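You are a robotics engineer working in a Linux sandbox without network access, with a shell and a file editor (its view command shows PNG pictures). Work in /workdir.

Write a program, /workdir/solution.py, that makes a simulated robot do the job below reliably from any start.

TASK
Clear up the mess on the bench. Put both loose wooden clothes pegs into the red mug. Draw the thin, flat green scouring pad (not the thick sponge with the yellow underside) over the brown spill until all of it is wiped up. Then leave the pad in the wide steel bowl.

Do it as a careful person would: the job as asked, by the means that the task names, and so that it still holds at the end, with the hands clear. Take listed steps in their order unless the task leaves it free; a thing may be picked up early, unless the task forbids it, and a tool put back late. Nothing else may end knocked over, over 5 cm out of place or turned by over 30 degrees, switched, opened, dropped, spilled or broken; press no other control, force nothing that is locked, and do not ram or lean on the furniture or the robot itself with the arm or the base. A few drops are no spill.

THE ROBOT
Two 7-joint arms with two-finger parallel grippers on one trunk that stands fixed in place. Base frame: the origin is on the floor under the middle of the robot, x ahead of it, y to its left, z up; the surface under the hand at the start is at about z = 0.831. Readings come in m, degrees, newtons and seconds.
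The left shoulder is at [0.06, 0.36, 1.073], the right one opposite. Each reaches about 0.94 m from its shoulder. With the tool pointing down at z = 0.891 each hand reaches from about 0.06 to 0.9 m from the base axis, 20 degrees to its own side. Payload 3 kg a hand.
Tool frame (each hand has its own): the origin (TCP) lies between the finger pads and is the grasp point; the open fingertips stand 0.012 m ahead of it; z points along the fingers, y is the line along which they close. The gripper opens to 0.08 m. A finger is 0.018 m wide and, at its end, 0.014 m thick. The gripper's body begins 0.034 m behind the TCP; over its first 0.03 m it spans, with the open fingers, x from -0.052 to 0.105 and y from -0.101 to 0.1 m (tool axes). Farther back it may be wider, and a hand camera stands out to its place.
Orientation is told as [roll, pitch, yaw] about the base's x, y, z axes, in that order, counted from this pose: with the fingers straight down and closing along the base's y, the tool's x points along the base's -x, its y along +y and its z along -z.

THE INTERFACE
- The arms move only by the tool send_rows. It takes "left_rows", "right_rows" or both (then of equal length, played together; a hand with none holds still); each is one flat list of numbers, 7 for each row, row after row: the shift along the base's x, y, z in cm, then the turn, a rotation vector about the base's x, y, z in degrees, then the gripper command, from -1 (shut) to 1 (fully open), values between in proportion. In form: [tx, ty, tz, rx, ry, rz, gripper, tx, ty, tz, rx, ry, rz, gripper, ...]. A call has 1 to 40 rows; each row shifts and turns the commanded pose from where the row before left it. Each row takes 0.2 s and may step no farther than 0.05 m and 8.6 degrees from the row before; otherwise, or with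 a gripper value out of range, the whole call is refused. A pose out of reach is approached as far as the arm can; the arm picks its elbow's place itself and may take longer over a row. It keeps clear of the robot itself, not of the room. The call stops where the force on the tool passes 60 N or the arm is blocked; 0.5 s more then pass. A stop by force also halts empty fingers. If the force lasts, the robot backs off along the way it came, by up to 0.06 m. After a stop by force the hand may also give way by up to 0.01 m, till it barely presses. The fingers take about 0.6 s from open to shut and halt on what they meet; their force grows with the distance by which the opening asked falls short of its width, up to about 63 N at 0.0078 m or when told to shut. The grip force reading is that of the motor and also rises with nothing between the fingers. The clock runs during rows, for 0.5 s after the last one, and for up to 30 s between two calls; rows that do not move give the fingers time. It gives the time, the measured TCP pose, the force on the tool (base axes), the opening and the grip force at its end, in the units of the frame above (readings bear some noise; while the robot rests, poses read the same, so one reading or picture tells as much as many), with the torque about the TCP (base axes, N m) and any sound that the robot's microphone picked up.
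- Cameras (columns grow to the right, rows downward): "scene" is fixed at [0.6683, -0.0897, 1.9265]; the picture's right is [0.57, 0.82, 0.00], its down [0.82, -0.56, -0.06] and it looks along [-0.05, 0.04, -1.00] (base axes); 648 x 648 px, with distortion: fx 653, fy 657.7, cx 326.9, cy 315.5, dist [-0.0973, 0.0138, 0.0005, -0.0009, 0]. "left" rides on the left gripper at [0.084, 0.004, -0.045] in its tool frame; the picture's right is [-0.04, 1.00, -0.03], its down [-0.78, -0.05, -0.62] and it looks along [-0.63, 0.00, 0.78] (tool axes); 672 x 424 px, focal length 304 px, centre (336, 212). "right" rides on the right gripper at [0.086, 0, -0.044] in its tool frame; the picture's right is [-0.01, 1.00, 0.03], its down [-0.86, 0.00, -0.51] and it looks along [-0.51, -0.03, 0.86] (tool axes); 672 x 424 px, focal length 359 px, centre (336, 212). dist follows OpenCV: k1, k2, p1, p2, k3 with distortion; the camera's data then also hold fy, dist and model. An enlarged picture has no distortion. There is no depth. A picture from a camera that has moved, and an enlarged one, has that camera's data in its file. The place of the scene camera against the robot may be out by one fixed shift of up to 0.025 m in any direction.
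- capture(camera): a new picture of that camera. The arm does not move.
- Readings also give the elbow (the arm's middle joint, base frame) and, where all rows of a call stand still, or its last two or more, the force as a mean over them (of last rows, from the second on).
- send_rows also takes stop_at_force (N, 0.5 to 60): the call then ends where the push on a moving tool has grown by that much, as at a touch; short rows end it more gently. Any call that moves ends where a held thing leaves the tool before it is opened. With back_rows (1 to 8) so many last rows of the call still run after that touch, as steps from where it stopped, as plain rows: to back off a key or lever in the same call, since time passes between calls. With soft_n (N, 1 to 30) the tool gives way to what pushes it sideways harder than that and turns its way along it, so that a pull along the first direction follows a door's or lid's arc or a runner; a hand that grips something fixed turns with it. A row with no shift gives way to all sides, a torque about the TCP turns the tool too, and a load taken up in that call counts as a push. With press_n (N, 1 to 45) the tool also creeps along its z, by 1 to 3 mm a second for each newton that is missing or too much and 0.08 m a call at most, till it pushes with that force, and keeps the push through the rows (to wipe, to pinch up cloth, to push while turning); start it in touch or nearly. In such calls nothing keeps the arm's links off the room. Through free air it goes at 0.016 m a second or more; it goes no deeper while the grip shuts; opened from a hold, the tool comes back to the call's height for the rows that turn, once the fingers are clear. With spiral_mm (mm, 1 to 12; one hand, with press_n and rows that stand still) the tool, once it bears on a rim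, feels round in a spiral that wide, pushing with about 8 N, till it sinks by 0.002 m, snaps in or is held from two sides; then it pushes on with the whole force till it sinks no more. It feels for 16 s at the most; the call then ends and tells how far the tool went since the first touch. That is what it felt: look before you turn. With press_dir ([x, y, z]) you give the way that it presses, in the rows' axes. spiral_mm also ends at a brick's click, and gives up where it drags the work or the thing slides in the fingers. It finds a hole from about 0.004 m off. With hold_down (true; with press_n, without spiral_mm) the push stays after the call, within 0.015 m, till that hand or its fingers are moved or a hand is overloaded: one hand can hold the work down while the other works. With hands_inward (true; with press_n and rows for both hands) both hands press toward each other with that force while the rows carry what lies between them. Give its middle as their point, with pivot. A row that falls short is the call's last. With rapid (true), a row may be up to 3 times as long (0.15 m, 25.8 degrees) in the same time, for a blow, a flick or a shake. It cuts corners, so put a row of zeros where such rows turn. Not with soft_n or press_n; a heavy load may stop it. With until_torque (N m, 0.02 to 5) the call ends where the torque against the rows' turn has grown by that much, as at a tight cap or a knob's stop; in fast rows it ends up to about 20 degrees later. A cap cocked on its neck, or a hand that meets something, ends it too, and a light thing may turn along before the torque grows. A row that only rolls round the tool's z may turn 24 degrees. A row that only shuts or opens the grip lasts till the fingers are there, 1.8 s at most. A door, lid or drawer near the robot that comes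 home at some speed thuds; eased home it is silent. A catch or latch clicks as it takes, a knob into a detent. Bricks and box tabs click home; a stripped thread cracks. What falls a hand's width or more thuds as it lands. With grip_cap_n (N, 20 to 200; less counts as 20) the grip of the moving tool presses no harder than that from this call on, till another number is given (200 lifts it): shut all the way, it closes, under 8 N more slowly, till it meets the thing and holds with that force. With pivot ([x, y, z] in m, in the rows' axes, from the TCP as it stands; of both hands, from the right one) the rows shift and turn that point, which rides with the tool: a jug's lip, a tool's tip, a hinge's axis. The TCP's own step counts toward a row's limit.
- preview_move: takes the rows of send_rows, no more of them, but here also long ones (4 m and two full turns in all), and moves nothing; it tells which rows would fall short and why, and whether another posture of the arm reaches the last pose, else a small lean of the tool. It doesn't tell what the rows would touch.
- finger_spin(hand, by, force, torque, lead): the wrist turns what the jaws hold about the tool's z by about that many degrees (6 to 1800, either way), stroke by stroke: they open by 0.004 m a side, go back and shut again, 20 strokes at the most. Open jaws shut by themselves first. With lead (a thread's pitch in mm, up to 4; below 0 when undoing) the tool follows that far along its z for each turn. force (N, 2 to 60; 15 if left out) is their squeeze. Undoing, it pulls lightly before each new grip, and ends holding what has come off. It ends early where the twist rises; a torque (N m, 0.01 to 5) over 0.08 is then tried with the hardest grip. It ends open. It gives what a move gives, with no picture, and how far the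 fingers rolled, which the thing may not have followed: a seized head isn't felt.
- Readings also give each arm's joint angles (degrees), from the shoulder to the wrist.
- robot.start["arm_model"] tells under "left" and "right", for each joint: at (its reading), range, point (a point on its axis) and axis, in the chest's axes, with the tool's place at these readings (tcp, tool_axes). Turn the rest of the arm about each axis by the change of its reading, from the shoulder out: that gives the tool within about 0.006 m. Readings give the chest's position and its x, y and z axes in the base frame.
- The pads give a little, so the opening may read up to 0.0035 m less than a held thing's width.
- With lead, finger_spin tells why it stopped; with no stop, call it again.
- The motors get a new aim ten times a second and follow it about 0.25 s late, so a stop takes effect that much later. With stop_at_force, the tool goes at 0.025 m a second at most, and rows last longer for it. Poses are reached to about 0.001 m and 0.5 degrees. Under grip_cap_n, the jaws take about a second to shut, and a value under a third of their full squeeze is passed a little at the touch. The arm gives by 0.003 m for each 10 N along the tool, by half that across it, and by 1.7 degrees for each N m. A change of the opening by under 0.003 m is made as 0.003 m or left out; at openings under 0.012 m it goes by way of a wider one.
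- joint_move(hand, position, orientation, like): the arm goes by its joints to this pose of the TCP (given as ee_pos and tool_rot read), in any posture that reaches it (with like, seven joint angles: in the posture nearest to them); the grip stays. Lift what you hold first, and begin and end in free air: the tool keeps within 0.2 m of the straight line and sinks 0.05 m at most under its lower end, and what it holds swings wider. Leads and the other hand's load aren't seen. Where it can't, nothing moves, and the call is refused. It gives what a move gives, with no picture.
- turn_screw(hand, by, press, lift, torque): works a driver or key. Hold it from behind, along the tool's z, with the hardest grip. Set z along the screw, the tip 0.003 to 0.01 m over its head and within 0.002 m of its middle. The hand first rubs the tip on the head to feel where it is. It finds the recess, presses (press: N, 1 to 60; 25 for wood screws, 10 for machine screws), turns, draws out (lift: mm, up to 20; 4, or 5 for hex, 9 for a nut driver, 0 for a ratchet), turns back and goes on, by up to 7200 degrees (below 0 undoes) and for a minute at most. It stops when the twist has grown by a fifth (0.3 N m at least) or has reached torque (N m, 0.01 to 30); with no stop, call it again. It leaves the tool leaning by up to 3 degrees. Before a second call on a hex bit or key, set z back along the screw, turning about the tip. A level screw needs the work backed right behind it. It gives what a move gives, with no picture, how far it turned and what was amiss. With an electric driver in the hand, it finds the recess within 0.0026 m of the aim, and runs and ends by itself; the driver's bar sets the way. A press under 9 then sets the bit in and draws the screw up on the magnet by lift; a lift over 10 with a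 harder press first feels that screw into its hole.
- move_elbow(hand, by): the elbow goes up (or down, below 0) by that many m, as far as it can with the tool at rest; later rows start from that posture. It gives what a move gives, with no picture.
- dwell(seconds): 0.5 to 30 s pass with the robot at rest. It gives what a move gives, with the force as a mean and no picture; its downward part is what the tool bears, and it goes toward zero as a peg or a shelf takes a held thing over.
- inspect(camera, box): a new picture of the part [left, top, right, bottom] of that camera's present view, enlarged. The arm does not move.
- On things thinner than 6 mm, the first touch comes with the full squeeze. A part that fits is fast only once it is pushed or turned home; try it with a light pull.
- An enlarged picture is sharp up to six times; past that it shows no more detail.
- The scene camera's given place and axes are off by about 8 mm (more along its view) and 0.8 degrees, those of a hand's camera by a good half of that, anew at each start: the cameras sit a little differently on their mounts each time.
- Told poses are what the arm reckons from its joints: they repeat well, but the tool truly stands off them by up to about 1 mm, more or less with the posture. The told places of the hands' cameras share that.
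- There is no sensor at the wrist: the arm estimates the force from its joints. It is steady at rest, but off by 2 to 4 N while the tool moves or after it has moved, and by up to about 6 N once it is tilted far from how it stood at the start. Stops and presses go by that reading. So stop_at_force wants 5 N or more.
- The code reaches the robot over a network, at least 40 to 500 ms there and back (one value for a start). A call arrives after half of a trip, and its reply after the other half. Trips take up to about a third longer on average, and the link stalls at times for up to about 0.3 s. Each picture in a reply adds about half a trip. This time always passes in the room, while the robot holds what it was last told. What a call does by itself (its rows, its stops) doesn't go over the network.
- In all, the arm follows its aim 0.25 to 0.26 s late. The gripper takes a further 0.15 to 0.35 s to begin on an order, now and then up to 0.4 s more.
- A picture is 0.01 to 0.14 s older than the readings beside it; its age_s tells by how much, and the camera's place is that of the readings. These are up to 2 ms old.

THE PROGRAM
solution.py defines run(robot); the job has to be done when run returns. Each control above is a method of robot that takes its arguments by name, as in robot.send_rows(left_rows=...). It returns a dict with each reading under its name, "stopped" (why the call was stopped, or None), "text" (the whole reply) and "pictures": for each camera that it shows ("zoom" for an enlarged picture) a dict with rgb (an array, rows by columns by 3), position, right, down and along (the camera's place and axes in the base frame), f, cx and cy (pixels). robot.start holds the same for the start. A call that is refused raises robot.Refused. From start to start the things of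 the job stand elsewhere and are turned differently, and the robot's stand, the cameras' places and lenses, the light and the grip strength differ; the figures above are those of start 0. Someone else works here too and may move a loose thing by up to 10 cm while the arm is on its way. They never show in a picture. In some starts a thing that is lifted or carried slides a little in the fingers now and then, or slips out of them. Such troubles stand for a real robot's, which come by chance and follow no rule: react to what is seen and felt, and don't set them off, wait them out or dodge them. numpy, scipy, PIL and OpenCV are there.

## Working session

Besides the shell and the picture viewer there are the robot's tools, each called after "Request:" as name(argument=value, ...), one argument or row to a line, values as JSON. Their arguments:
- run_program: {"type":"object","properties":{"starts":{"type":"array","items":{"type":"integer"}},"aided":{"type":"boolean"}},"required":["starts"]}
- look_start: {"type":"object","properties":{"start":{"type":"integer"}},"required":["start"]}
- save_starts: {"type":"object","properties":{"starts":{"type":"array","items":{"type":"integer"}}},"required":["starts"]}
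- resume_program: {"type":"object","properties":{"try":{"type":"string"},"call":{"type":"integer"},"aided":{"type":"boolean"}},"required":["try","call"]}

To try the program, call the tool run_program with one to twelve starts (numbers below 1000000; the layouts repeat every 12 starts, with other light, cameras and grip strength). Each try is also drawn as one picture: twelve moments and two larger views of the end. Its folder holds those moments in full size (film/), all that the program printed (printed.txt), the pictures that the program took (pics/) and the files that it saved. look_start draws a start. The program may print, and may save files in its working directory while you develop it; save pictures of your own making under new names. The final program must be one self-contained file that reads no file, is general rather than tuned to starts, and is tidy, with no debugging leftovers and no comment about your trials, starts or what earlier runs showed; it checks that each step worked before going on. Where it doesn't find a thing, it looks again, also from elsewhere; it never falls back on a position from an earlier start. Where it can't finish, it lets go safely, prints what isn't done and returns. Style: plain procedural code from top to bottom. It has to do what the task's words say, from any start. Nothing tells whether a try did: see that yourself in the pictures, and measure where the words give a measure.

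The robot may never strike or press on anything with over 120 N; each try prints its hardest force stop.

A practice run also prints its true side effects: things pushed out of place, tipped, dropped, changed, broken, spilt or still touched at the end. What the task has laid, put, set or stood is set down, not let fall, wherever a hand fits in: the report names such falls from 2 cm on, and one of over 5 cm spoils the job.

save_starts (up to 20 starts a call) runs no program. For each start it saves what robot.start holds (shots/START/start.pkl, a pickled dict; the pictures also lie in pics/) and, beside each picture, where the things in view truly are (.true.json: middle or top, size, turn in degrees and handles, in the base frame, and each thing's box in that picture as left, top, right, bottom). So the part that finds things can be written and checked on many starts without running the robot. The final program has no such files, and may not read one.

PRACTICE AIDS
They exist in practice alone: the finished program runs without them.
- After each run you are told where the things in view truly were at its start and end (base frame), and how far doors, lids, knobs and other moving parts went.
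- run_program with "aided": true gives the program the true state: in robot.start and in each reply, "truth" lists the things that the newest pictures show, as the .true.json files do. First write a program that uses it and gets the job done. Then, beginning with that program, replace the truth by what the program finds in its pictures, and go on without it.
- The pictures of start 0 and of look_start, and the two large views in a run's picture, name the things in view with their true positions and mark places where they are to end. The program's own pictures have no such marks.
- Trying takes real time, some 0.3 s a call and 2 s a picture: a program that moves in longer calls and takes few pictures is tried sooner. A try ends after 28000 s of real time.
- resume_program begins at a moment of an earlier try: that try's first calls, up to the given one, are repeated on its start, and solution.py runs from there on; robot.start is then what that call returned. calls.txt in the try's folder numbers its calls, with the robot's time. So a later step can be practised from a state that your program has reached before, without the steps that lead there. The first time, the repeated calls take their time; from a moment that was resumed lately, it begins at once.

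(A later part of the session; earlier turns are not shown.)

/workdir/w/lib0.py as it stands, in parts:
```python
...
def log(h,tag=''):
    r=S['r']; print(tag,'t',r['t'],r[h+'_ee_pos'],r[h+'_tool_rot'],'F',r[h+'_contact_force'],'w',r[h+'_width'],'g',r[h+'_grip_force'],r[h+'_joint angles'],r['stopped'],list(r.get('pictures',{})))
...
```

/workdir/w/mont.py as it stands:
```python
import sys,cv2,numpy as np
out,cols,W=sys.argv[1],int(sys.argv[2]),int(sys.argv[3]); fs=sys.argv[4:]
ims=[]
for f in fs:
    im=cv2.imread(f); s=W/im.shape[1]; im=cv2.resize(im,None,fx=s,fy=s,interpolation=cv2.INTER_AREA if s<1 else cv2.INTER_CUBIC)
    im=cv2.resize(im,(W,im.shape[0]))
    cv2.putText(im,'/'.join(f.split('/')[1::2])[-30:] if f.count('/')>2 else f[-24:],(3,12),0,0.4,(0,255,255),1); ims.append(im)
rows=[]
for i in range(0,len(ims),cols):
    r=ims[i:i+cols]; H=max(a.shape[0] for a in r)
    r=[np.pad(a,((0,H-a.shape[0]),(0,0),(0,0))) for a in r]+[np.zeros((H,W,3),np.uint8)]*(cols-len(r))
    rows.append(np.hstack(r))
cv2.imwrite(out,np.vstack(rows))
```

Request:
run_program(
  starts=[0,12],
  aided=true,
)

```text
start 0: the program ran to its end; ended at 28 s after 15 calls; force stops 0; side effects: none; picture: runs/004_start0/film.png
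truly, at the start (base frame, m): clothes peg middle [0.747, 0.051, 0.836], turned -52.0 degrees; bath mug middle [0.622, 0.251, 0.89], turned -62.0 degrees; clothes peg middle [0.523, -0.107, 0.836], turned 70.0 degrees; scouring pad middle [0.678, -0.107, 0.836]; steel bowl middle [0.723, -0.365, 0.877], turned -180.0 degrees; peg jaw middle [0.519, -0.101, 0.836], turned to -0.0 degrees (shut 0.0, open 14.0); soap box lid middle [0.599, 0.404, 0.845], turned -180.0 degrees; peg jaw middle [0.754, 0.051, 0.836], turned to -0.0 degrees (shut 0.0, open 14.0); bar of soap middle [0.83, 0.219, 0.848], turned 178.0 degrees; bar of soap middle [0.834, 0.168, 0.848], turned -177.0 degrees
truly, at the end (base frame, m): clothes peg middle [0.739, 0.062, 0.836], turned -30.0 degrees; bath mug middle [0.622, 0.251, 0.89], turned -62.0 degrees; clothes peg middle [0.523, -0.107, 0.836], turned 70.0 degrees; scouring pad middle [0.666, -0.107, 0.836]; steel bowl middle [0.723, -0.365, 0.877], turned -180.0 degrees; peg jaw middle [0.519, -0.101, 0.836], turned to -0.0 degrees (shut 0.0, open 14.0); peg jaw middle [0.745, 0.065, 0.836], turned to -0.0 degrees (shut 0.0, open 14.0); soap box lid middle [0.599, 0.404, 0.845], turned -180.0 degrees; soap box lid middle [0.987, -0.085, 0.857], turned -84.0 degrees; bar of soap middle [0.834, 0.168, 0.848], turned -177.0 degrees; soap box middle [0.987, -0.085, 0.842], turned -84.0 degrees; bar of soap middle [0.83, 0.219, 0.848], turned 178.0 degrees; soap saucer middle [0.832, 0.193, 0.838], turned -180.0 degrees; soap box lid middle [0.974, 0.071, 0.857], turned -51.0 degrees; khaki wiping cloth middle [0.869, -0.381, 0.806], its own corners [[0.847, -0.307, 0.715], [0.865, -0.428, 0.705], [0.889, -0.465, 0.881], [0.806, -0.314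, 0.835]], 14% lying open; soap box middle [0.974, 0.071, 0.842], turned -51.0 degrees
truly, parts that move: peg jaw turns from 0 (shut) to 14 (open) degrees: -0 at the start, -0 to -0 on the way, -0 at the end; peg jaw turns from 0 (shut) to 14 (open) degrees: -0 at the start, -0 to -0 on the way, -0 at the end; top bench chest drawer slides from 0 (shut) to 535 (open) mm: -0 at the start, -0 to -0 on the way, -0 at the end; peg jaw turns from 0 (shut) to 14 (open) degrees: -0 at the start, -0 to -0 on the way, -0 at the end
 t 1.9 [0.5804, 0.2006, 1.1311] [0.3, -20.1, -40.2] F [-0.5, 1.4, 1.0] w 0.08 g 0.1 [15.9, -11.8, -0.6, 128.7, 11.1, 45.2, -31.5] None []
PAD {'name': 'scouring pad', 'centre': [0.678, -0.107, 0.836], 'corners': [[0.732, -0.176, 0.837], [0.763, -0.086, 0.837], [0.624, -0.038, 0.834], [0.593, -0.129, 0.835]], 'top_z': 0.84}
 t 5.0 [0.6778, -0.1068, 0.9507] [-0.2, -17.8, -18.9] F [-0.6, 0.5, 1.1] w 0.048 g 0.1 [15.4, 23.2, 9.1, 109.2, -26.2, 37.5, 61.7] None []
 t 6.4 [0.678, -0.1067, 0.8671] [0.2, -18.5, -18.4] F [-1.2, 1.0, 1.7] w 0.048 g 0.1 [18.0, 31.6, 5.1, 109.6, -31.9, 28.2, 67.3] None []
touch t 8.8 [0.6793, -0.1073, 0.8513] [0.3, -17.9, -18.5] F [-1.0, 1.2, 5.1] w 0.048 g 0.0 [18.0, 33.5, 4.8, 109.0, -31.9, 27.0, 67.4] stopped in row 9 (right hand): the force on the tool changed by as much as was asked; the commanded pose now lies on the row's line, as far along as the tool got []
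[{'name': 'scouring pad', 'centre': [0.678, -0.107, 0.836], 'corners': [[0.732, -0.176, 0.837], [0.763, -0.085, 0.837], [0.625, -0.038, 0.836], [0.594, -0.129, 0.837]], 'top_z': 0.841}]
slide t 12.5 [0.6661, -0.1071, 0.8499] [0.6, -18.3, -18.5] F [3.6, 2.5, 8.5] w 0.048 g 0.0 [19.7, 32.0, 3.2, 112.0, -32.3, 25.0, 68.8] None []
[{'name': 'scouring pad', 'centre': [0.668, -0.106, 0.838], 'corners': [[0.721, -0.175, 0.841], [0.751, -0.084, 0.841], [0.615, -0.037, 0.837], [0.585, -0.129, 0.837]], 'top_z': 0.848}]
slide t 18.3 [0.665, -0.1083, 0.8494] [0.6, -18.3, -18.5] F [3.0, 2.2, 7.7] w 0.048 g 0.1 [21.3, 31.8, 1.5, 112.5, -30.8, 24.4, 67.8] None []
[{'name': 'scouring pad', 'centre': [0.667, -0.107, 0.836], 'corners': [[0.72, -0.177, 0.837], [0.751, -0.086, 0.839], [0.614, -0.038, 0.836], [0.585, -0.13, 0.837]], 'top_z': 0.843}]
slide t 25.8 [0.6653, -0.108, 0.8494] [0.3, -18.5, -18.9] F [3.5, 2.4, 7.8] w 0.048 g 0.1 [23.8, 31.8, -1.0, 112.4, -28.9, 24.3, 67.1] None []
[{'name': 'scouring pad', 'centre': [0.668, -0.107, 0.837], 'corners': [[0.72, -0.176, 0.839], [0.751, -0.085, 0.839], [0.615, -0.038, 0.836], [0.585, -0.129, 0.837]], 'top_z': 0.843}]
 t 27.6 [0.6627, -0.1089, 0.9949] [0.0, -17.9, -18.8] F [-1.1, 0.9, -0.2] w 0.048 g 0.0 [21.2, 16.8, 3.5, 111.6, -20.8, 40.2, 57.9] None []

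start 12: the program ran to its end; ended at 57 s after 27 calls; force stops 0; side effects: none; picture: runs/004_start12/film.png
truly, at the start (base frame, m): clothes peg middle [0.747, 0.051, 0.836], turned -52.0 degrees; bath mug middle [0.623, 0.251, 0.89], turned -62.0 degrees; clothes peg middle [0.523, -0.107, 0.836], turned 70.0 degrees; scouring pad middle [0.678, -0.107, 0.836]; steel bowl middle [0.723, -0.365, 0.877], turned -180.0 degrees; peg jaw middle [0.519, -0.101, 0.836], turned to -0.0 degrees (shut 0.0, open 14.0); soap box lid middle [0.599, 0.404, 0.845], turned -180.0 degrees
truly, at the end (base frame, m): clothes peg middle [0.742, 0.058, 0.836], turned -42.0 degrees; bath mug middle [0.623, 0.251, 0.89], turned -62.0 degrees; clothes peg middle [0.523, -0.107, 0.836], turned 70.0 degrees; scouring pad middle [0.721, -0.371, 0.874]; steel bowl middle [0.723, -0.365, 0.877], turned -180.0 degrees; sponge middle [0.862, -0.503, 0.847]; khaki wiping cloth middle [0.869, -0.381, 0.806], its own corners [[0.847, -0.308, 0.715], [0.865, -0.428, 0.705], [0.889, -0.465, 0.881], [0.806, -0.314, 0.835]], 14% lying open; soap box lid middle [0.599, 0.404, 0.845], turned -180.0 degrees; bench lamp switch rocker middle [0.894, -0.679, 1.099], turned to 7.0 degrees (shut -7.0, open 7.0); peg jaw middle [0.749, 0.059, 0.836], turned to -0.0 degrees (shut 0.0, open 14.0); steel tumbler middle [1.022, -0.269, 0.881], turned -180.0 degrees; bar of soap middle [0.83, 0.219, 0.848], turned 178.0 degrees; bar of soap middle [0.834, 0.168, 0.848], turned -177.0 degrees; nail brush middle [0.889, -0.63, 0.848], turned 158.0 degrees; soap saucer middle [0.832, 0.193, 0.838], turned -180.0 degrees; peg jaw middle [0.519, -0.101, 0.836], turned to -0.0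 degrees (shut 0.0, open 14.0)
truly, parts that move: peg jaw turns from 0 (shut) to 14 (open) degrees: -0 at the start, -0 to -0 on the way, -0 at the end; peg jaw turns from 0 (shut) to 14 (open) degrees: -0 at the start, -0 to -0 on the way, -0 at the end; peg jaw turns from 0 (shut) to 14 (open) degrees: -0 at the start, -0 to -0 on the way, -0 at the end; top bench chest drawer slides from 0 (shut) to 535 (open) mm: -0 at the start, -0 to -0 on the way, -0 at the end; peg jaw turns from 0 (shut) to 14 (open) degrees: -0 at the start, -0 to -0 on the way, -0 at the end; bench lamp switch rocker turns from -7 (shut) to 7 (open) degrees: 7 at the start, 7 to 7 on the way, 7 at the end
 [[0.671, -0.193, 0.838], [0.743, -0.132, 0.842], [0.65, -0.021, 0.837], [0.578, -0.083, 0.837]], 'top_z': 0.849}]
slide t 30.6 [0.6655, -0.1077, 0.85] [0.2, -18.6, 15.1] F [4.5, -0.2, 9.2] w 0.0 g 16.3 [37.6, 32.2, -13.8, 116.5, 15.2, 14.2, -2.2] None []
[{'name': 'scouring pad', 'centre': [0.662, -0.105, 0.837], 'corners': [[0.671, -0.192, 0.837], [0.744, -0.131, 0.839], [0.652, -0.019, 0.837], [0.579, -0.081, 0.837]], 'top_z': 0.845}]
slide t 38.0 [0.6655, -0.1092, 0.8498] [0.1, -18.6, 15.2] F [3.3, -3.2, 8.8] w 0.0 g 20.2 [35.9, 31.9, -12.3, 116.8, 12.5, 13.9, -0.4] None []
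[{'name': 'scouring pad', 'centre': [0.662, -0.107, 0.837], 'corners': [[0.675, -0.194, 0.837], [0.745, -0.13, 0.839], [0.649, -0.021, 0.837], [0.579, -0.087, 0.837]], 'top_z': 0.845}]
 t 41.1 [0.6629, -0.1089, 1.0455] [0.2, -17.8, 15.2] F [-1.0, -2.5, 0.8] w 0.0 g 16.4 [40.3, 12.0, -18.1, 113.2, 2.5, 37.7, 6.2] None []
[{'name': 'scouring pad', 'centre': [0.662, -0.111, 1.016], 'corners': [[0.66, -0.195, 0.995], [0.741, -0.084, 1.035], [0.667, -0.025, 1.024], [0.587, -0.135, 0.981]], 'top_z': 1.04}]
 t 43.4 [0.7233, -0.3651, 1.0517] [-0.1, -0.1, 0.1] F [-0.7, -2.0, 2.4] w 0.0 g 16.8 [22.5, 23.2, -27.2, 92.6, 11.2, 66.8, -7.3] None []
[{'name': 'scouring pad', 'centre': [0.719, -0.367, 1.023], 'corners': [[0.767, -0.436, 1.006], [0.801, -0.347, 1.007], [0.669, -0.296, 1.025], [0.635, -0.386, 1.024]], 'top_z': 1.039}]
 t 45.2 [0.7224, -0.3649, 0.9307] [-0.2, -0.2, 0.0] F [-3.9, -1.8, 3.1] w 0.0 g 18.2 [20.6, 30.6, -23.9, 99.9, 14.8, 52.5, -9.5] None []
bowl t 50.1 [0.7231, -0.3651, 0.8558] [0.0, 0.1, -0.1] F [-0.8, -2.7, 4.6] w 0.0 g 20.3 [19.6, 37.9, -22.4, 100.3, 19.1, 45.7, -11.9] stopped in row 20 (right hand): the force on the tool changed by as much as was asked; the commanded pose now lies on the row's line, as far along as the tool got []
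[{'name': 'scouring pad', 'centre': [0.72, -0.365, 0.846], 'corners': [[0.651, -0.416, 0.854], [0.795, -0.409, 0.852], [0.79, -0.313, 0.849], [0.646, -0.321, 0.854]], 'top_z': 0.861}]
open t 54.6 [0.7224, -0.3653, 0.8552] [0.2, 0.1, -0.1] F [-0.1, -1.2, 4.9] w 0.0796 g 0.0 [19.4, 37.8, -22.3, 100.4, 19.2, 45.6, -12.1] None []
 t 56.5 [0.7231, -0.3644, 1.0803] [0.3, 0.1, -0.2] F [1.3, -3.8, -1.0] w 0.08 g 0.1 [21.0, 21.9, -25.7, 89.7, 10.1, 70.8, -6.3] None []
[{'name': 'scouring pad', 'centre': [0.721, -0.371, 0.874], 'corners': [[0.651, -0.423, 0.875], [0.797, -0.416, 0.873], [0.792, -0.32, 0.873], [0.646, -0.328, 0.873]], 'top_z': 0.879}]
```

```bash
cd /workdir; ls runs; for r in runs/004* runs/005*; do sed -E 's/\[[-0-9., ]{35,}\]//' $r/printed.txt | cut -c1-190; done;  python3 w/mont.py w/a.png 4 330 runs/004*/pics/*zoom.png $(ls runs/004*/pics/*right.png | tail -1) runs/005*/pics/*zoom.png $(ls runs/005*/pics/*right.png | tail -4)
```

```text
002_start0
003_start0
004_start0
004_start12
 t 1.9 [0.5804, 0.2006, 1.1311] [0.3, -20.1, -40.2] F [-0.5, 1.4, 1.0] w 0.08 g 0.1  None []
PAD {'name': 'scouring pad', 'centre': [0.678, -0.107, 0.836], 'corners': [[0.732, -0.176, 0.837], [0.763, -0.086, 0.837], [0.624, -0.038, 0.834], [0.593, -0.129, 0.835]], 'top_z': 0.84}
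 t 5.0 [0.6778, -0.1068, 0.9507] [-0.2, -17.8, -18.9] F [-0.6, 0.5, 1.1] w 0.048 g 0.1  None []
 t 6.4 [0.678, -0.1067, 0.8671] [0.2, -18.5, -18.4] F [-1.2, 1.0, 1.7] w 0.048 g 0.1  None []
touch t 8.8 [0.6793, -0.1073, 0.8513] [0.3, -17.9, -18.5] F [-1.0, 1.2, 5.1] w 0.048 g 0.0  stopped in row 9 (right hand): the force on the tool changed by as much as was asked; the commande
[{'name': 'scouring pad', 'centre': [0.678, -0.107, 0.836], 'corners': [[0.732, -0.176, 0.837], [0.763, -0.085, 0.837], [0.625, -0.038, 0.836], [0.594, -0.129, 0.837]], 'top_z': 0.841}]
slide t 12.5 [0.6661, -0.1071, 0.8499] [0.6, -18.3, -18.5] F [3.6, 2.5, 8.5] w 0.048 g 0.0  None []
[{'name': 'scouring pad', 'centre': [0.668, -0.106, 0.838], 'corners': [[0.721, -0.175, 0.841], [0.751, -0.084, 0.841], [0.615, -0.037, 0.837], [0.585, -0.129, 0.837]], 'top_z': 0.848}]
slide t 18.3 [0.665, -0.1083, 0.8494] [0.6, -18.3, -18.5] F [3.0, 2.2, 7.7] w 0.048 g 0.1  None []
[{'name': 'scouring pad', 'centre': [0.667, -0.107, 0.836], 'corners': [[0.72, -0.177, 0.837], [0.751, -0.086, 0.839], [0.614, -0.038, 0.836], [0.585, -0.13, 0.837]], 'top_z': 0.843}]
slide t 25.8 [0.6653, -0.108, 0.8494] [0.3, -18.5, -18.9] F [3.5, 2.4, 7.8] w 0.048 g 0.1  None []
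[{'name': 'scouring pad', 'centre': [0.668, -0.107, 0.837], 'corners': [[0.72, -0.176, 0.839], [0.751, -0.085, 0.839], [0.615, -0.038, 0.836], [0.585, -0.129, 0.837]], 'top_z': 0.843}]
 t 27.6 [0.6627, -0.1089, 0.9949] [0.0, -17.9, -18.8] F [-1.1, 0.9, -0.2] w 0.048 g 0.0  None []
 t 1.9 [0.5795, 0.2, 1.1311] [0.3, -19.9, -40.2] F [-0.5, -0.7, 1.2] w 0.08 g 0.1  None []
PAD {'name': 'scouring pad', 'centre': [0.678, -0.107, 0.836], 'corners': [[0.732, -0.176, 0.837], [0.763, -0.086, 0.837], [0.624, -0.038, 0.834], [0.593, -0.129, 0.835]], 'top_z': 0.84}
 t 5.4 [0.678, -0.1071, 0.9506] [-0.1, -18.0, 71.3] F [-2.0, -2.2, 2.8] w 0.08 g 0.0  None []
 t 9.4 [0.678, -0.1068, 0.8663] [-0.1, -18.0, 71.3] F [-0.8, -4.0, 1.3] w 0.08 g 0.0  None []
touch t 11.8 [0.6791, -0.1068, 0.8512] [-0.1, -18.1, 71.3] F [0.0, -3.4, 3.6] w 0.08 g 0.1  stopped in row 9 (right hand): the force on the tool changed by as much as was asked; the commande
grip t 13.1 [0.6802, -0.1051, 0.8487] [-0.3, -18.1, 71.3] F [-1.5, -5.7, 13.2] w 0.08 g 0.1  None []
grip t 18.6 [0.6808, -0.1023, 0.8516] [0.0, -18.1, 71.2] F [-3.3, -1.3, 18.5] w 0.0 g 21.3  None []
[{'name': 'scouring pad', 'centre': [0.681, -0.106, 0.843], 'corners': [[0.679, -0.16, 0.838], [0.752, -0.11, 0.837], [0.681, -0.053, 0.837], [0.621, -0.07, 0.833]], 'top_z': 0.881}]
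turn t 21.1 [0.6789, -0.1075, 0.8501] [0.3, -18.6, 15.1] F [1.0, -0.3, 16.0] w 0.0 g 17.1  None []
[{'name': 'scouring pad', 'centre': [0.678, -0.109, 0.846], 'corners': [[0.684, -0.167, 0.853], [0.75, -0.126, 0.86], [0.652, -0.035, 0.838], [0.612, -0.107, 0.872]], 'top_z': 0.884}]
slide t 25.0 [0.6652, -0.1091, 0.8502] [0.2, -18.5, 15.2] F [3.1, -2.4, 7.9] w 0.0 g 21.4  None []
[{'name': 'scouring pad', 'centre': [0.661, -0.107, 0.838], 'corners': [[0.671, -0.193, 0.838], [0.743, -0.132, 0.842], [0.65, -0.021, 0.837], [0.578, -0.083, 0.837]], 'top_z': 0.849}]
slide t 30.6 [0.6655, -0.1077, 0.85] [0.2, -18.6, 15.1] F [4.5, -0.2, 9.2] w 0.0 g 16.3  None []
[{'name': 'scouring pad', 'centre': [0.662, -0.105, 0.837], 'corners': [[0.671, -0.192, 0.837], [0.744, -0.131, 0.839], [0.652, -0.019, 0.837], [0.579, -0.081, 0.837]], 'top_z': 0.845}]
slide t 38.0 [0.6655, -0.1092, 0.8498] [0.1, -18.6, 15.2] F [3.3, -3.2, 8.8] w 0.0 g 20.2  None []
[{'name': 'scouring pad', 'centre': [0.662, -0.107, 0.837], 'corners': [[0.675, -0.194, 0.837], [0.745, -0.13, 0.839], [0.649, -0.021, 0.837], [0.579, -0.087, 0.837]], 'top_z': 0.845}]
 t 41.1 [0.6629, -0.1089, 1.0455] [0.2, -17.8, 15.2] F [-1.0, -2.5, 0.8] w 0.0 g 16.4  None []
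[{'name': 'scouring pad', 'centre': [0.662, -0.111, 1.016], 'corners': [[0.66, -0.195, 0.995], [0.741, -0.084, 1.035], [0.667, -0.025, 1.024], [0.587, -0.135, 0.981]], 'top_z': 1.04}]
 t 43.4 [0.7233, -0.3651, 1.0517] [-0.1, -0.1, 0.1] F [-0.7, -2.0, 2.4] w 0.0 g 16.8  None []
[{'name': 'scouring pad', 'centre': [0.719, -0.367, 1.023], 'corners': [[0.767, -0.436, 1.006], [0.801, -0.347, 1.007], [0.669, -0.296, 1.025], [0.635, -0.386, 1.024]], 'top_z': 1.039}]
 t 45.2 [0.7224, -0.3649, 0.9307] [-0.2, -0.2, 0.0] F [-3.9, -1.8, 3.1] w 0.0 g 18.2  None []
bowl t 50.1 [0.7231, -0.3651, 0.8558] [0.0, 0.1, -0.1] F [-0.8, -2.7, 4.6] w 0.0 g 20.3  stopped in row 20 (right hand): the force on the tool changed by as much as was asked; the commanded 
[{'name': 'scouring pad', 'centre': [0.72, -0.365, 0.846], 'corners': [[0.651, -0.416, 0.854], [0.795, -0.409, 0.852], [0.79, -0.313, 0.849], [0.646, -0.321, 0.854]], 'top_z': 0.861}]
open t 54.6 [0.7224, -0.3653, 0.8552] [0.2, 0.1, -0.1] F [-0.1, -1.2, 4.9] w 0.0796 g 0.0  None []
 t 56.5 [0.7231, -0.3644, 1.0803] [0.3, 0.1, -0.2] F [1.3, -3.8, -1.0] w 0.08 g 0.1  None []
[{'name': 'scouring pad', 'centre': [0.721, -0.371, 0.874], 'corners': [[0.651, -0.423, 0.875], [0.797, -0.416, 0.873], [0.792, -0.32, 0.873], [0.646, -0.328, 0.873]], 'top_z': 0.879}]sed: can't read runs/005*/printed.txt: No such file or directory
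ls: cannot access 'runs/005*/pics/*right.png': No such file or directory
[ WARN:0@0.113] global loadsave.cpp:275 findDecoder imread_('runs/005*/pics/*zoom.png'): can't open/read file: check file path/integrity
Traceback (most recent call last):
  File "/workdir/w/mont.py", line 5, in <module>
    im=cv2.imread(f); s=W/im.shape[1]; im=cv2.resize(im,None,fx=s,fy=s,interpolation=cv2.INTER_AREA if s<1 else cv2.INTER_CUBIC)
                          ^^^^^^^^
AttributeError: 'NoneType' object has no attribute 'shape'
```

View /workdir/w/a.png

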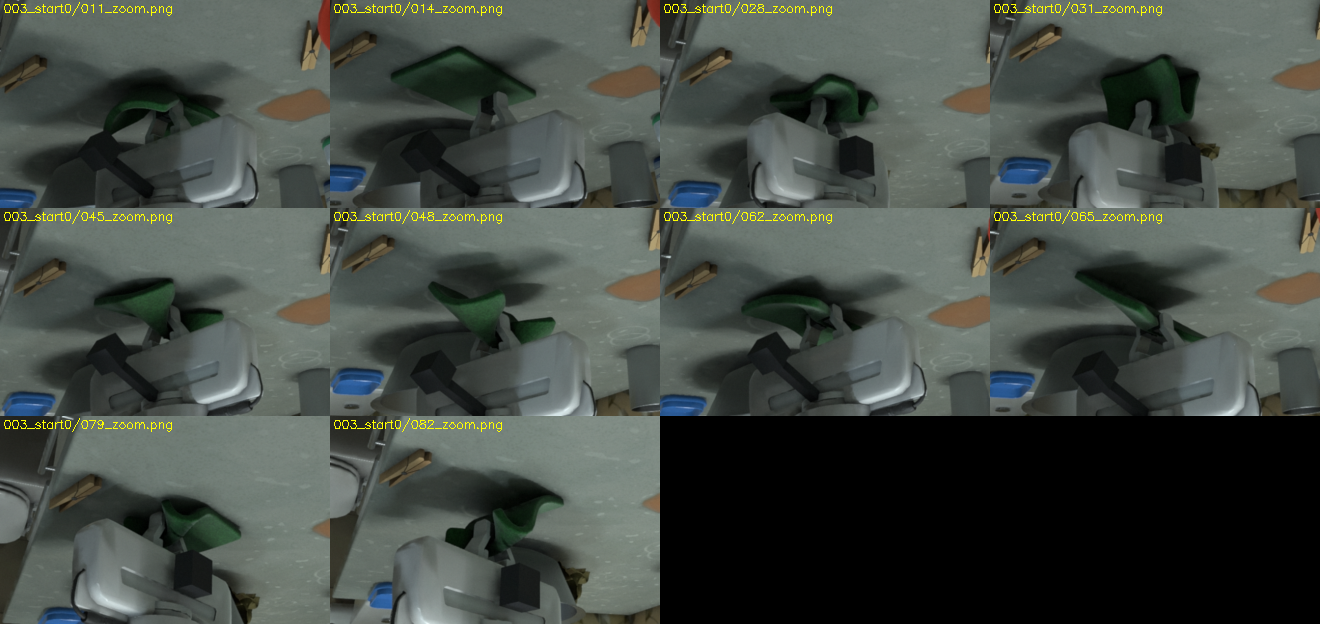

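```bash
cd /workdir; python3 w/mont.py w/a.png 4 330 runs/004_start0/pics/*zoom.png $(ls runs/004_start0/pics/*right.png | tail -1) runs/004_start12/pics/*zoom.png $(ls runs/004_start12/pics/*right.png | tail -4)
```

```text
(no output)
```

View /workdir/w/a.png

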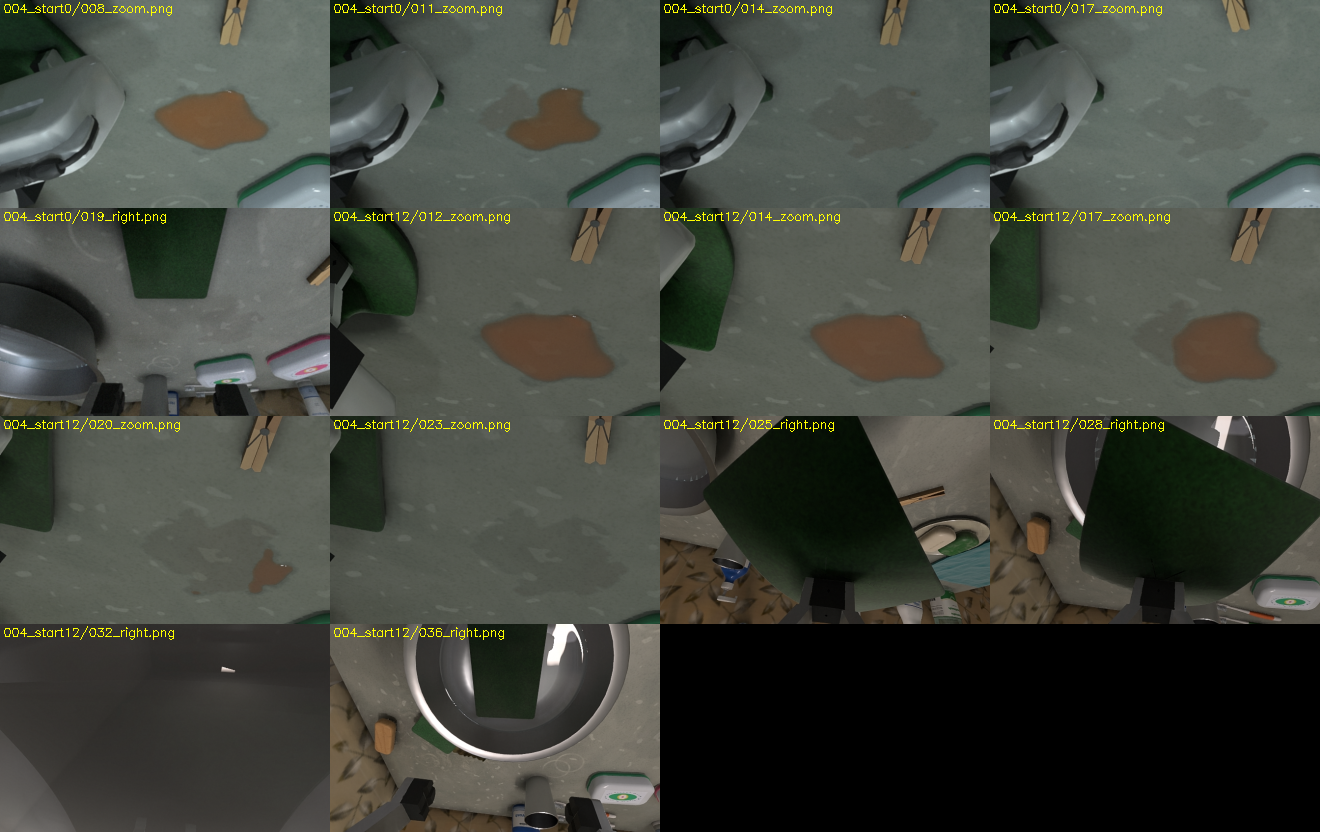

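Request:
save_starts(
  starts=[20,21,22,23,24,25,26,27,28,29,30,31,32,33,34,35,36,37,38,39],
)

```text
shots/20: start.pkl, pics/000_scene.true.json, pics/000_right.true.json, pics/000_left.true.json
shots/21: start.pkl, pics/000_scene.true.json, pics/000_right.true.json, pics/000_left.true.json
shots/22: start.pkl, pics/000_scene.true.json, pics/000_right.true.json, pics/000_left.true.json
shots/23: start.pkl, pics/000_scene.true.json, pics/000_right.true.json, pics/000_left.true.json
shots/24: start.pkl, pics/000_scene.true.json, pics/000_right.true.json, pics/000_left.true.json
shots/25: start.pkl, pics/000_scene.true.json, pics/000_right.true.json, pics/000_left.true.json
shots/26: start.pkl, pics/000_scene.true.json, pics/000_right.true.json, pics/000_left.true.json
shots/27: start.pkl, pics/000_scene.true.json, pics/000_right.true.json, pics/000_left.true.json
shots/28: start.pkl, pics/000_scene.true.json, pics/000_right.true.json, pics/000_left.true.json
shots/29: start.pkl, pics/000_scene.true.json, pics/000_right.true.json, pics/000_left.true.json
shots/30: start.pkl, pics/000_scene.true.json, pics/000_right.true.json, pics/000_left.true.json
shots/31: start.pkl, pics/000_scene.true.json, pics/000_right.true.json, pics/000_left.true.json
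shots/32: start.pkl, pics/000_scene.true.json, pics/000_right.true.json, pics/000_left.true.json
shots/33: start.pkl, pics/000_scene.true.json, pics/000_right.true.json, pics/000_left.true.json
shots/34: start.pkl, pics/000_scene.true.json, pics/000_right.true.json, pics/000_left.true.json
shots/35: start.pkl, pics/000_scene.true.json, pics/000_right.true.json, pics/000_left.true.json
shots/36: start.pkl, pics/000_scene.true.json, pics/000_right.true.json, pics/000_left.true.json
shots/37: start.pkl, pics/000_scene.true.json, pics/000_right.true.json, pics/000_left.true.json
shots/38: start.pkl, pics/000_scene.true.json, pics/000_right.true.json, pics/000_left.true.json
shots/39: start.pkl, pics/000_scene.true.json, pics/000_right.true.json, pics/000_left.true.json
```

Request:
save_starts(
  starts=[40,41,42,43,44,45,46,47,48,49,50,51,52,53,54,55,56,57,58,59],
)

```text
shots/40: start.pkl, pics/000_scene.true.json, pics/000_right.true.json, pics/000_left.true.json
shots/41: start.pkl, pics/000_scene.true.json, pics/000_right.true.json, pics/000_left.true.json
shots/42: start.pkl, pics/000_scene.true.json, pics/000_right.true.json, pics/000_left.true.json
shots/43: start.pkl, pics/000_scene.true.json, pics/000_right.true.json, pics/000_left.true.json
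shots/44: start.pkl, pics/000_scene.true.json, pics/000_right.true.json, pics/000_left.true.json
shots/45: start.pkl, pics/000_scene.true.json, pics/000_right.true.json, pics/000_left.true.json
shots/46: start.pkl, pics/000_scene.true.json, pics/000_right.true.json, pics/000_left.true.json
shots/47: start.pkl, pics/000_scene.true.json, pics/000_right.true.json, pics/000_left.true.json
shots/48: start.pkl, pics/000_scene.true.json, pics/000_right.true.json, pics/000_left.true.json
shots/49: start.pkl, pics/000_scene.true.json, pics/000_right.true.json, pics/000_left.true.json
shots/50: start.pkl, pics/000_scene.true.json, pics/000_right.true.json, pics/000_left.true.json
shots/51: start.pkl, pics/000_scene.true.json, pics/000_right.true.json, pics/000_left.true.json
shots/52: start.pkl, pics/000_scene.true.json, pics/000_right.true.json, pics/000_left.true.json
shots/53: start.pkl, pics/000_scene.true.json, pics/000_right.true.json, pics/000_left.true.json
shots/54: start.pkl, pics/000_scene.true.json, pics/000_right.true.json, pics/000_left.true.json
shots/55: start.pkl, pics/000_scene.true.json, pics/000_right.true.json, pics/000_left.true.json
shots/56: start.pkl, pics/000_scene.true.json, pics/000_right.true.json, pics/000_left.true.json
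shots/57: start.pkl, pics/000_scene.true.json, pics/000_right.true.json, pics/000_left.true.json
shots/58: start.pkl, pics/000_scene.true.json, pics/000_right.true.json, pics/000_left.true.json
shots/59: start.pkl, pics/000_scene.true.json, pics/000_right.true.json, pics/000_left.true.json
```

```bash
cd /workdir; cat > w/v0.py <<'EOF'
import pickle,json,numpy as np,cv2
def load(i):
    s=pickle.load(open(f'shots/{i}/start.pkl','rb'))
    T=[]
    for c in ('scene','left','right'):
        for t in json.load(open(f'shots/{i}/pics/000_{c}.true.json'))['things']:
            if not any(t['name']==u['name'] and t['centre']==u['centre'] for u in T): T.append(t)
    zb=[t for t in T if t['name']=='bath mug'][0]['foot_top_z'][0]
    return s,T,zb
def project(c,P):
    d=np.asarray(P)-c['position']; z=np.maximum(d@c['along'],1e-3)
    x=(d@c['right'])/z; y=(d@c['down'])/z
    if c.get('dist') is not None:
        k1,k2,p1,p2,k3=c['dist']; r=x*x+y*y; g=1+r*(k1+r*(k2+r*k3))
        x,y=x*g+2*p1*x*y+p2*(r+2*x*x),y*g+p1*(r+2*y*y)+2*p2*x*y
    return np.stack([c['cx']+c['f']*x,c['cy']+c.get('fy',c['f'])*y],-1)
def ortho(c,z,res=0.002):
    X,Y=np.meshgrid(np.arange(0.4,1.1,res),np.arange(-0.55,0.55,res),indexing='ij')
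    uv=project(c,np.stack([X,Y,np.full_like(X,z)],-1)).astype(np.float32)
    return cv2.remap(c['rgb'],uv[...,0],uv[...,1],cv2.INTER_LINEAR)
EOF
python3 -c "
import sys; sys.path.insert(0,'w')
from v0 import *
import collections
print(collections.Counter((n,c.get('model'),c['rgb'].shape) for i in range(60) for n,c in load(i)[0]['pictures'].items()))
A=[]
for i in range(60):
    s,T,zb=load(i)
    for h in ('left','right'):
        c=s['pictures'][h]; A.append([*(c['position']-s[h+'_ee_pos']),np.degrees(np.arcsin(c['along'][0])),np.degrees(np.arcsin(c['along'][1])),c['f']])
A=np.array(A); print(A.min(0).round(3),A.max(0).round(3))
print(set(t['name'] for i in range(60) for t in load(i)[1]))
print(set((t['name'],tuple(t['size'])) for i in range(60) for t in load(i)[1] if 'size' in t))
ims=[]
for i in range(24,32):
    s,T,zb=load(i); ims.append(np.hstack([ortho(s['pictures'][h],zb,0.0033) for h in ('right','left')]))
cv2.imwrite('w/a.png',np.vstack([np.hstack(ims[j:j+2]) for j in range(0,8,2)])[...,::-1])
"
```

```text
Counter({('scene', 'radial', (648, 648, 3)): 60, ('right', None, (424, 672, 3)): 60, ('left', None, (424, 672, 3)): 60})
[-9.600e-02 -7.000e-03  4.400e-02  2.919e+01 -3.945e+00  2.948e+02] [-8.200e-02  6.000e-03  5.200e-02  3.908e+01  3.882e+00  3.733e+02]
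{'peg jaw', 'soap box lid', 'bar of soap', 'scouring pad', 'bath mug', 'clothes peg', 'sponge', 'soap box', 'soap saucer', 'khaki wiping cloth', 'bench lamp switch rocker', 'steel bowl'}
{('steel bowl', (0.266, 0.259, 0.093)), ('bar of soap', (0.081, 0.049, 0.026)), ('bath mug', (0.162, 0.115, 0.118)), ('soap box', (0.13, 0.082, 0.023)), ('soap saucer', (0.154, 0.15, 0.014)), ('clothes peg', (0.072, 0.009, 0.01)), ('soap box lid', (0.126, 0.078, 0.028))}
```

View /workdir/w/a.png

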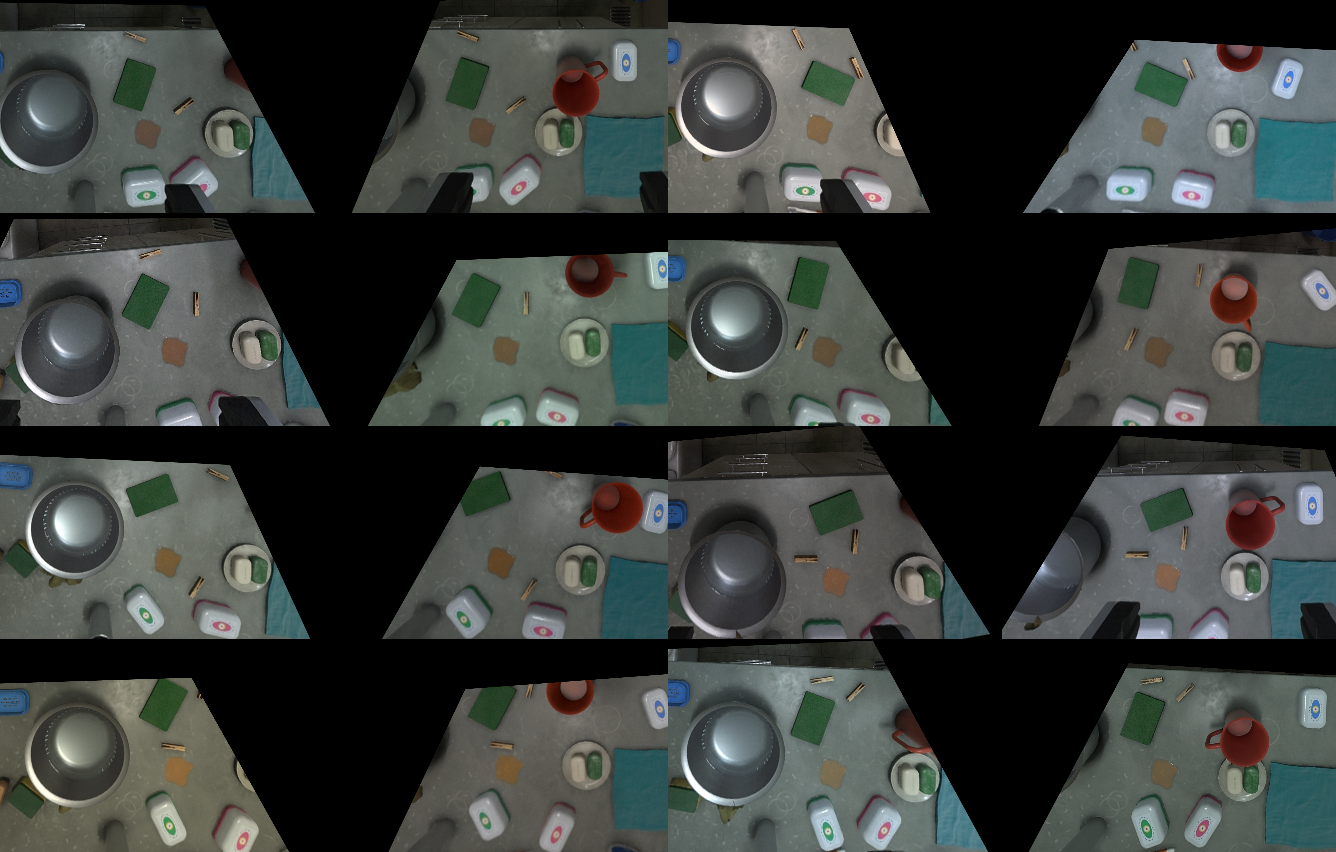

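```bash
cd /workdir; cat > w/v1.py <<'EOF'
import sys; sys.path.insert(0,'w')
from v0 import *
res=0.002
def chroma(c,zb):
    o=ortho(c,zb+0.005).astype(np.float32); ok=o.sum(2)>0
    L=np.log(cv2.GaussianBlur(o,(0,0),0.8)+6)
    core=np.zeros_like(ok); core[60:270,175:375]=1
    ref=np.median(L[ok&core],0)
    L-=ref
    return L[...,0]-L[...,1],L[...,1]-L[...,2],L.mean(2),ok,ref
X,Y=np.meshgrid(np.arange(0.4,1.1,res),np.arange(-0.55,0.55,res),indexing='ij')
st={k:[] for k in('peg','pad','spill','mug','ref','noise')}
ims=[]
for i in range(60):
    s,T,zb=load(i)
    for h in('left','right'):
        a,b,l,ok,ref=chroma(s['pictures'][h],zb)
        st['ref'].append([ref[0]-ref[1],ref[1]-ref[2],np.exp(ref.mean())])
        def add(k,m):
            if m.sum()>10: st[k].append([np.median(a[m]),np.median(b[m]),np.median(l[m])])
        m=ok&(abs(a)<0.1)&(abs(b)<0.1)&(abs(l)<0.3)&(abs(X-0.7)<0.2)&(abs(Y)<0.15); st['noise'].append([a[m].std(),b[m].std(),l[m].std()])
        for t in T:
            dx,dy=X-t['centre'][0],Y-t['centre'][1]
            if t['name']=='clothes peg':
                y=np.radians(t['yaw']); u=dx*np.cos(y)+dy*np.sin(y); v=-dx*np.sin(y)+dy*np.cos(y)
                add('peg',ok&(abs(u)<0.036)&(abs(v)<0.015)&(a+b>0.2))
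            if t['name']=='scouring pad': add('pad',ok&(np.hypot(dx,dy)<0.035))
            if t['name']=='bath mug': add('mug',ok&(np.hypot(dx,dy)<0.1)&(a>0.5))
        m=cv2.erode((ok&(a+b>0.25)&(abs(X-0.83)<0.1)&(abs(Y)<0.12)).astype(np.uint8),np.ones((15,15)))>0
        add('spill',m)
        if h=='left' and i<36: print(i,X[m].mean().round(3),Y[m].mean().round(3),end=' | ')
        if i in(24,31,38): ims.append(np.hstack([np.clip(128+v*200,0,255)*ok for v in(a,b,l)]))
print()
for k,v in st.items(): print(k,len(v)); print(np.percentile(v,[0,5,50,95,100],axis=0).T.round(3))
for k in('peg','spill','mug'):
    v=np.array(st[k]); print(k,'sum',np.percentile(v[:,0]+v[:,1],[0,5,50,95,100]).round(2),'hue',np.percentile(np.degrees(np.arctan2(v[:,1],v[:,0])),[0,5,50,95,100]).round())
cv2.imwrite('w/a.png',cv2.resize(np.vstack(ims[:4]),None,fx=0.75,fy=0.75))
EOF
python3 w/v1.py
```

```text
0 0.833 -0.068 | 1 0.829 -0.055 | 2 0.844 0.017 | 3 0.843 -0.032 | 4 0.841 0.003 | 5 0.905 -0.021 | 6 0.821 0.039 | 7 0.839 -0.013 | 8 0.819 -0.003 | 9 0.834 0.005 | 10 0.829 0.017 | 11 0.818 0.047 | 12 0.837 -0.066 | 13 0.828 -0.045 | 14 0.846 0.027 | 15 0.847 -0.031 | 16 0.847 -0.001 | 17 0.899 -0.004 | 18 0.827 0.024 | 19 0.835 -0.011 | 20 0.838 -0.009 | 21 0.841 0.0 | 22 0.818 0.021 | 23 0.813 0.05 | 24 0.828 -0.064 | 25 0.826 -0.05 | 26 0.848 0.016 | 27 0.851 -0.038 | 28 0.845 -0.002 | 29 0.891 -0.006 | 30 0.824 0.024 | 31 0.837 -0.018 | 32 0.816 0.0 | 33 0.841 -0.003 | 34 0.813 0.018 | 35 0.818 0.045 | 
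peg 222
[[ 0.13   0.147  0.176  0.21   0.229]
 [ 0.114  0.143  0.198  0.258  0.323]
 [-1.008 -0.396 -0.044  0.115  0.194]]
pad 120
[[-0.634 -0.573 -0.487 -0.423 -0.371]
 [ 0.286  0.326  0.39   0.481  0.535]
 [-0.764 -0.73  -0.629 -0.538 -0.482]]
spill 120
[[ 0.194  0.203  0.256  0.341  0.35 ]
 [ 0.13   0.163  0.268  0.446  0.534]
 [-0.322 -0.255 -0.143 -0.021 -0.005]]
mug 83
[[ 0.571  0.604  1.106  1.305  1.373]
 [-0.238 -0.109  0.094  0.461  0.544]
 [-1.444 -1.318 -1.077 -0.861 -0.779]]
ref 120
[[-1.47000e-01 -1.16000e-01 -1.50000e-02  6.00000e-02  9.00000e-02]
 [-5.50000e-02 -1.60000e-02  6.00000e-02  1.54000e-01  1.74000e-01]
 [ 8.39830e+01  9.34660e+01  1.11119e+02  1.31796e+02  1.64287e+02]]
noise 120
[[0.008 0.01  0.013 0.016 0.018]
 [0.009 0.01  0.013 0.016 0.018]
 [0.046 0.056 0.071 0.092 0.113]]
peg sum [0.28 0.3  0.37 0.46 0.51] hue [32. 40. 48. 56. 61.]
spill sum [0.37 0.43 0.54 0.7  0.82] hue [26. 30. 47. 60. 65.]
mug sum [0.56 0.66 1.18 1.58 1.7 ] hue [-10.  -6.   5.  23.  27.][ WARN:0@3.826] global loadsave.cpp:1063 imwrite_ Unsupported depth image for selected encoder is fallbacked to CV_8U.
```

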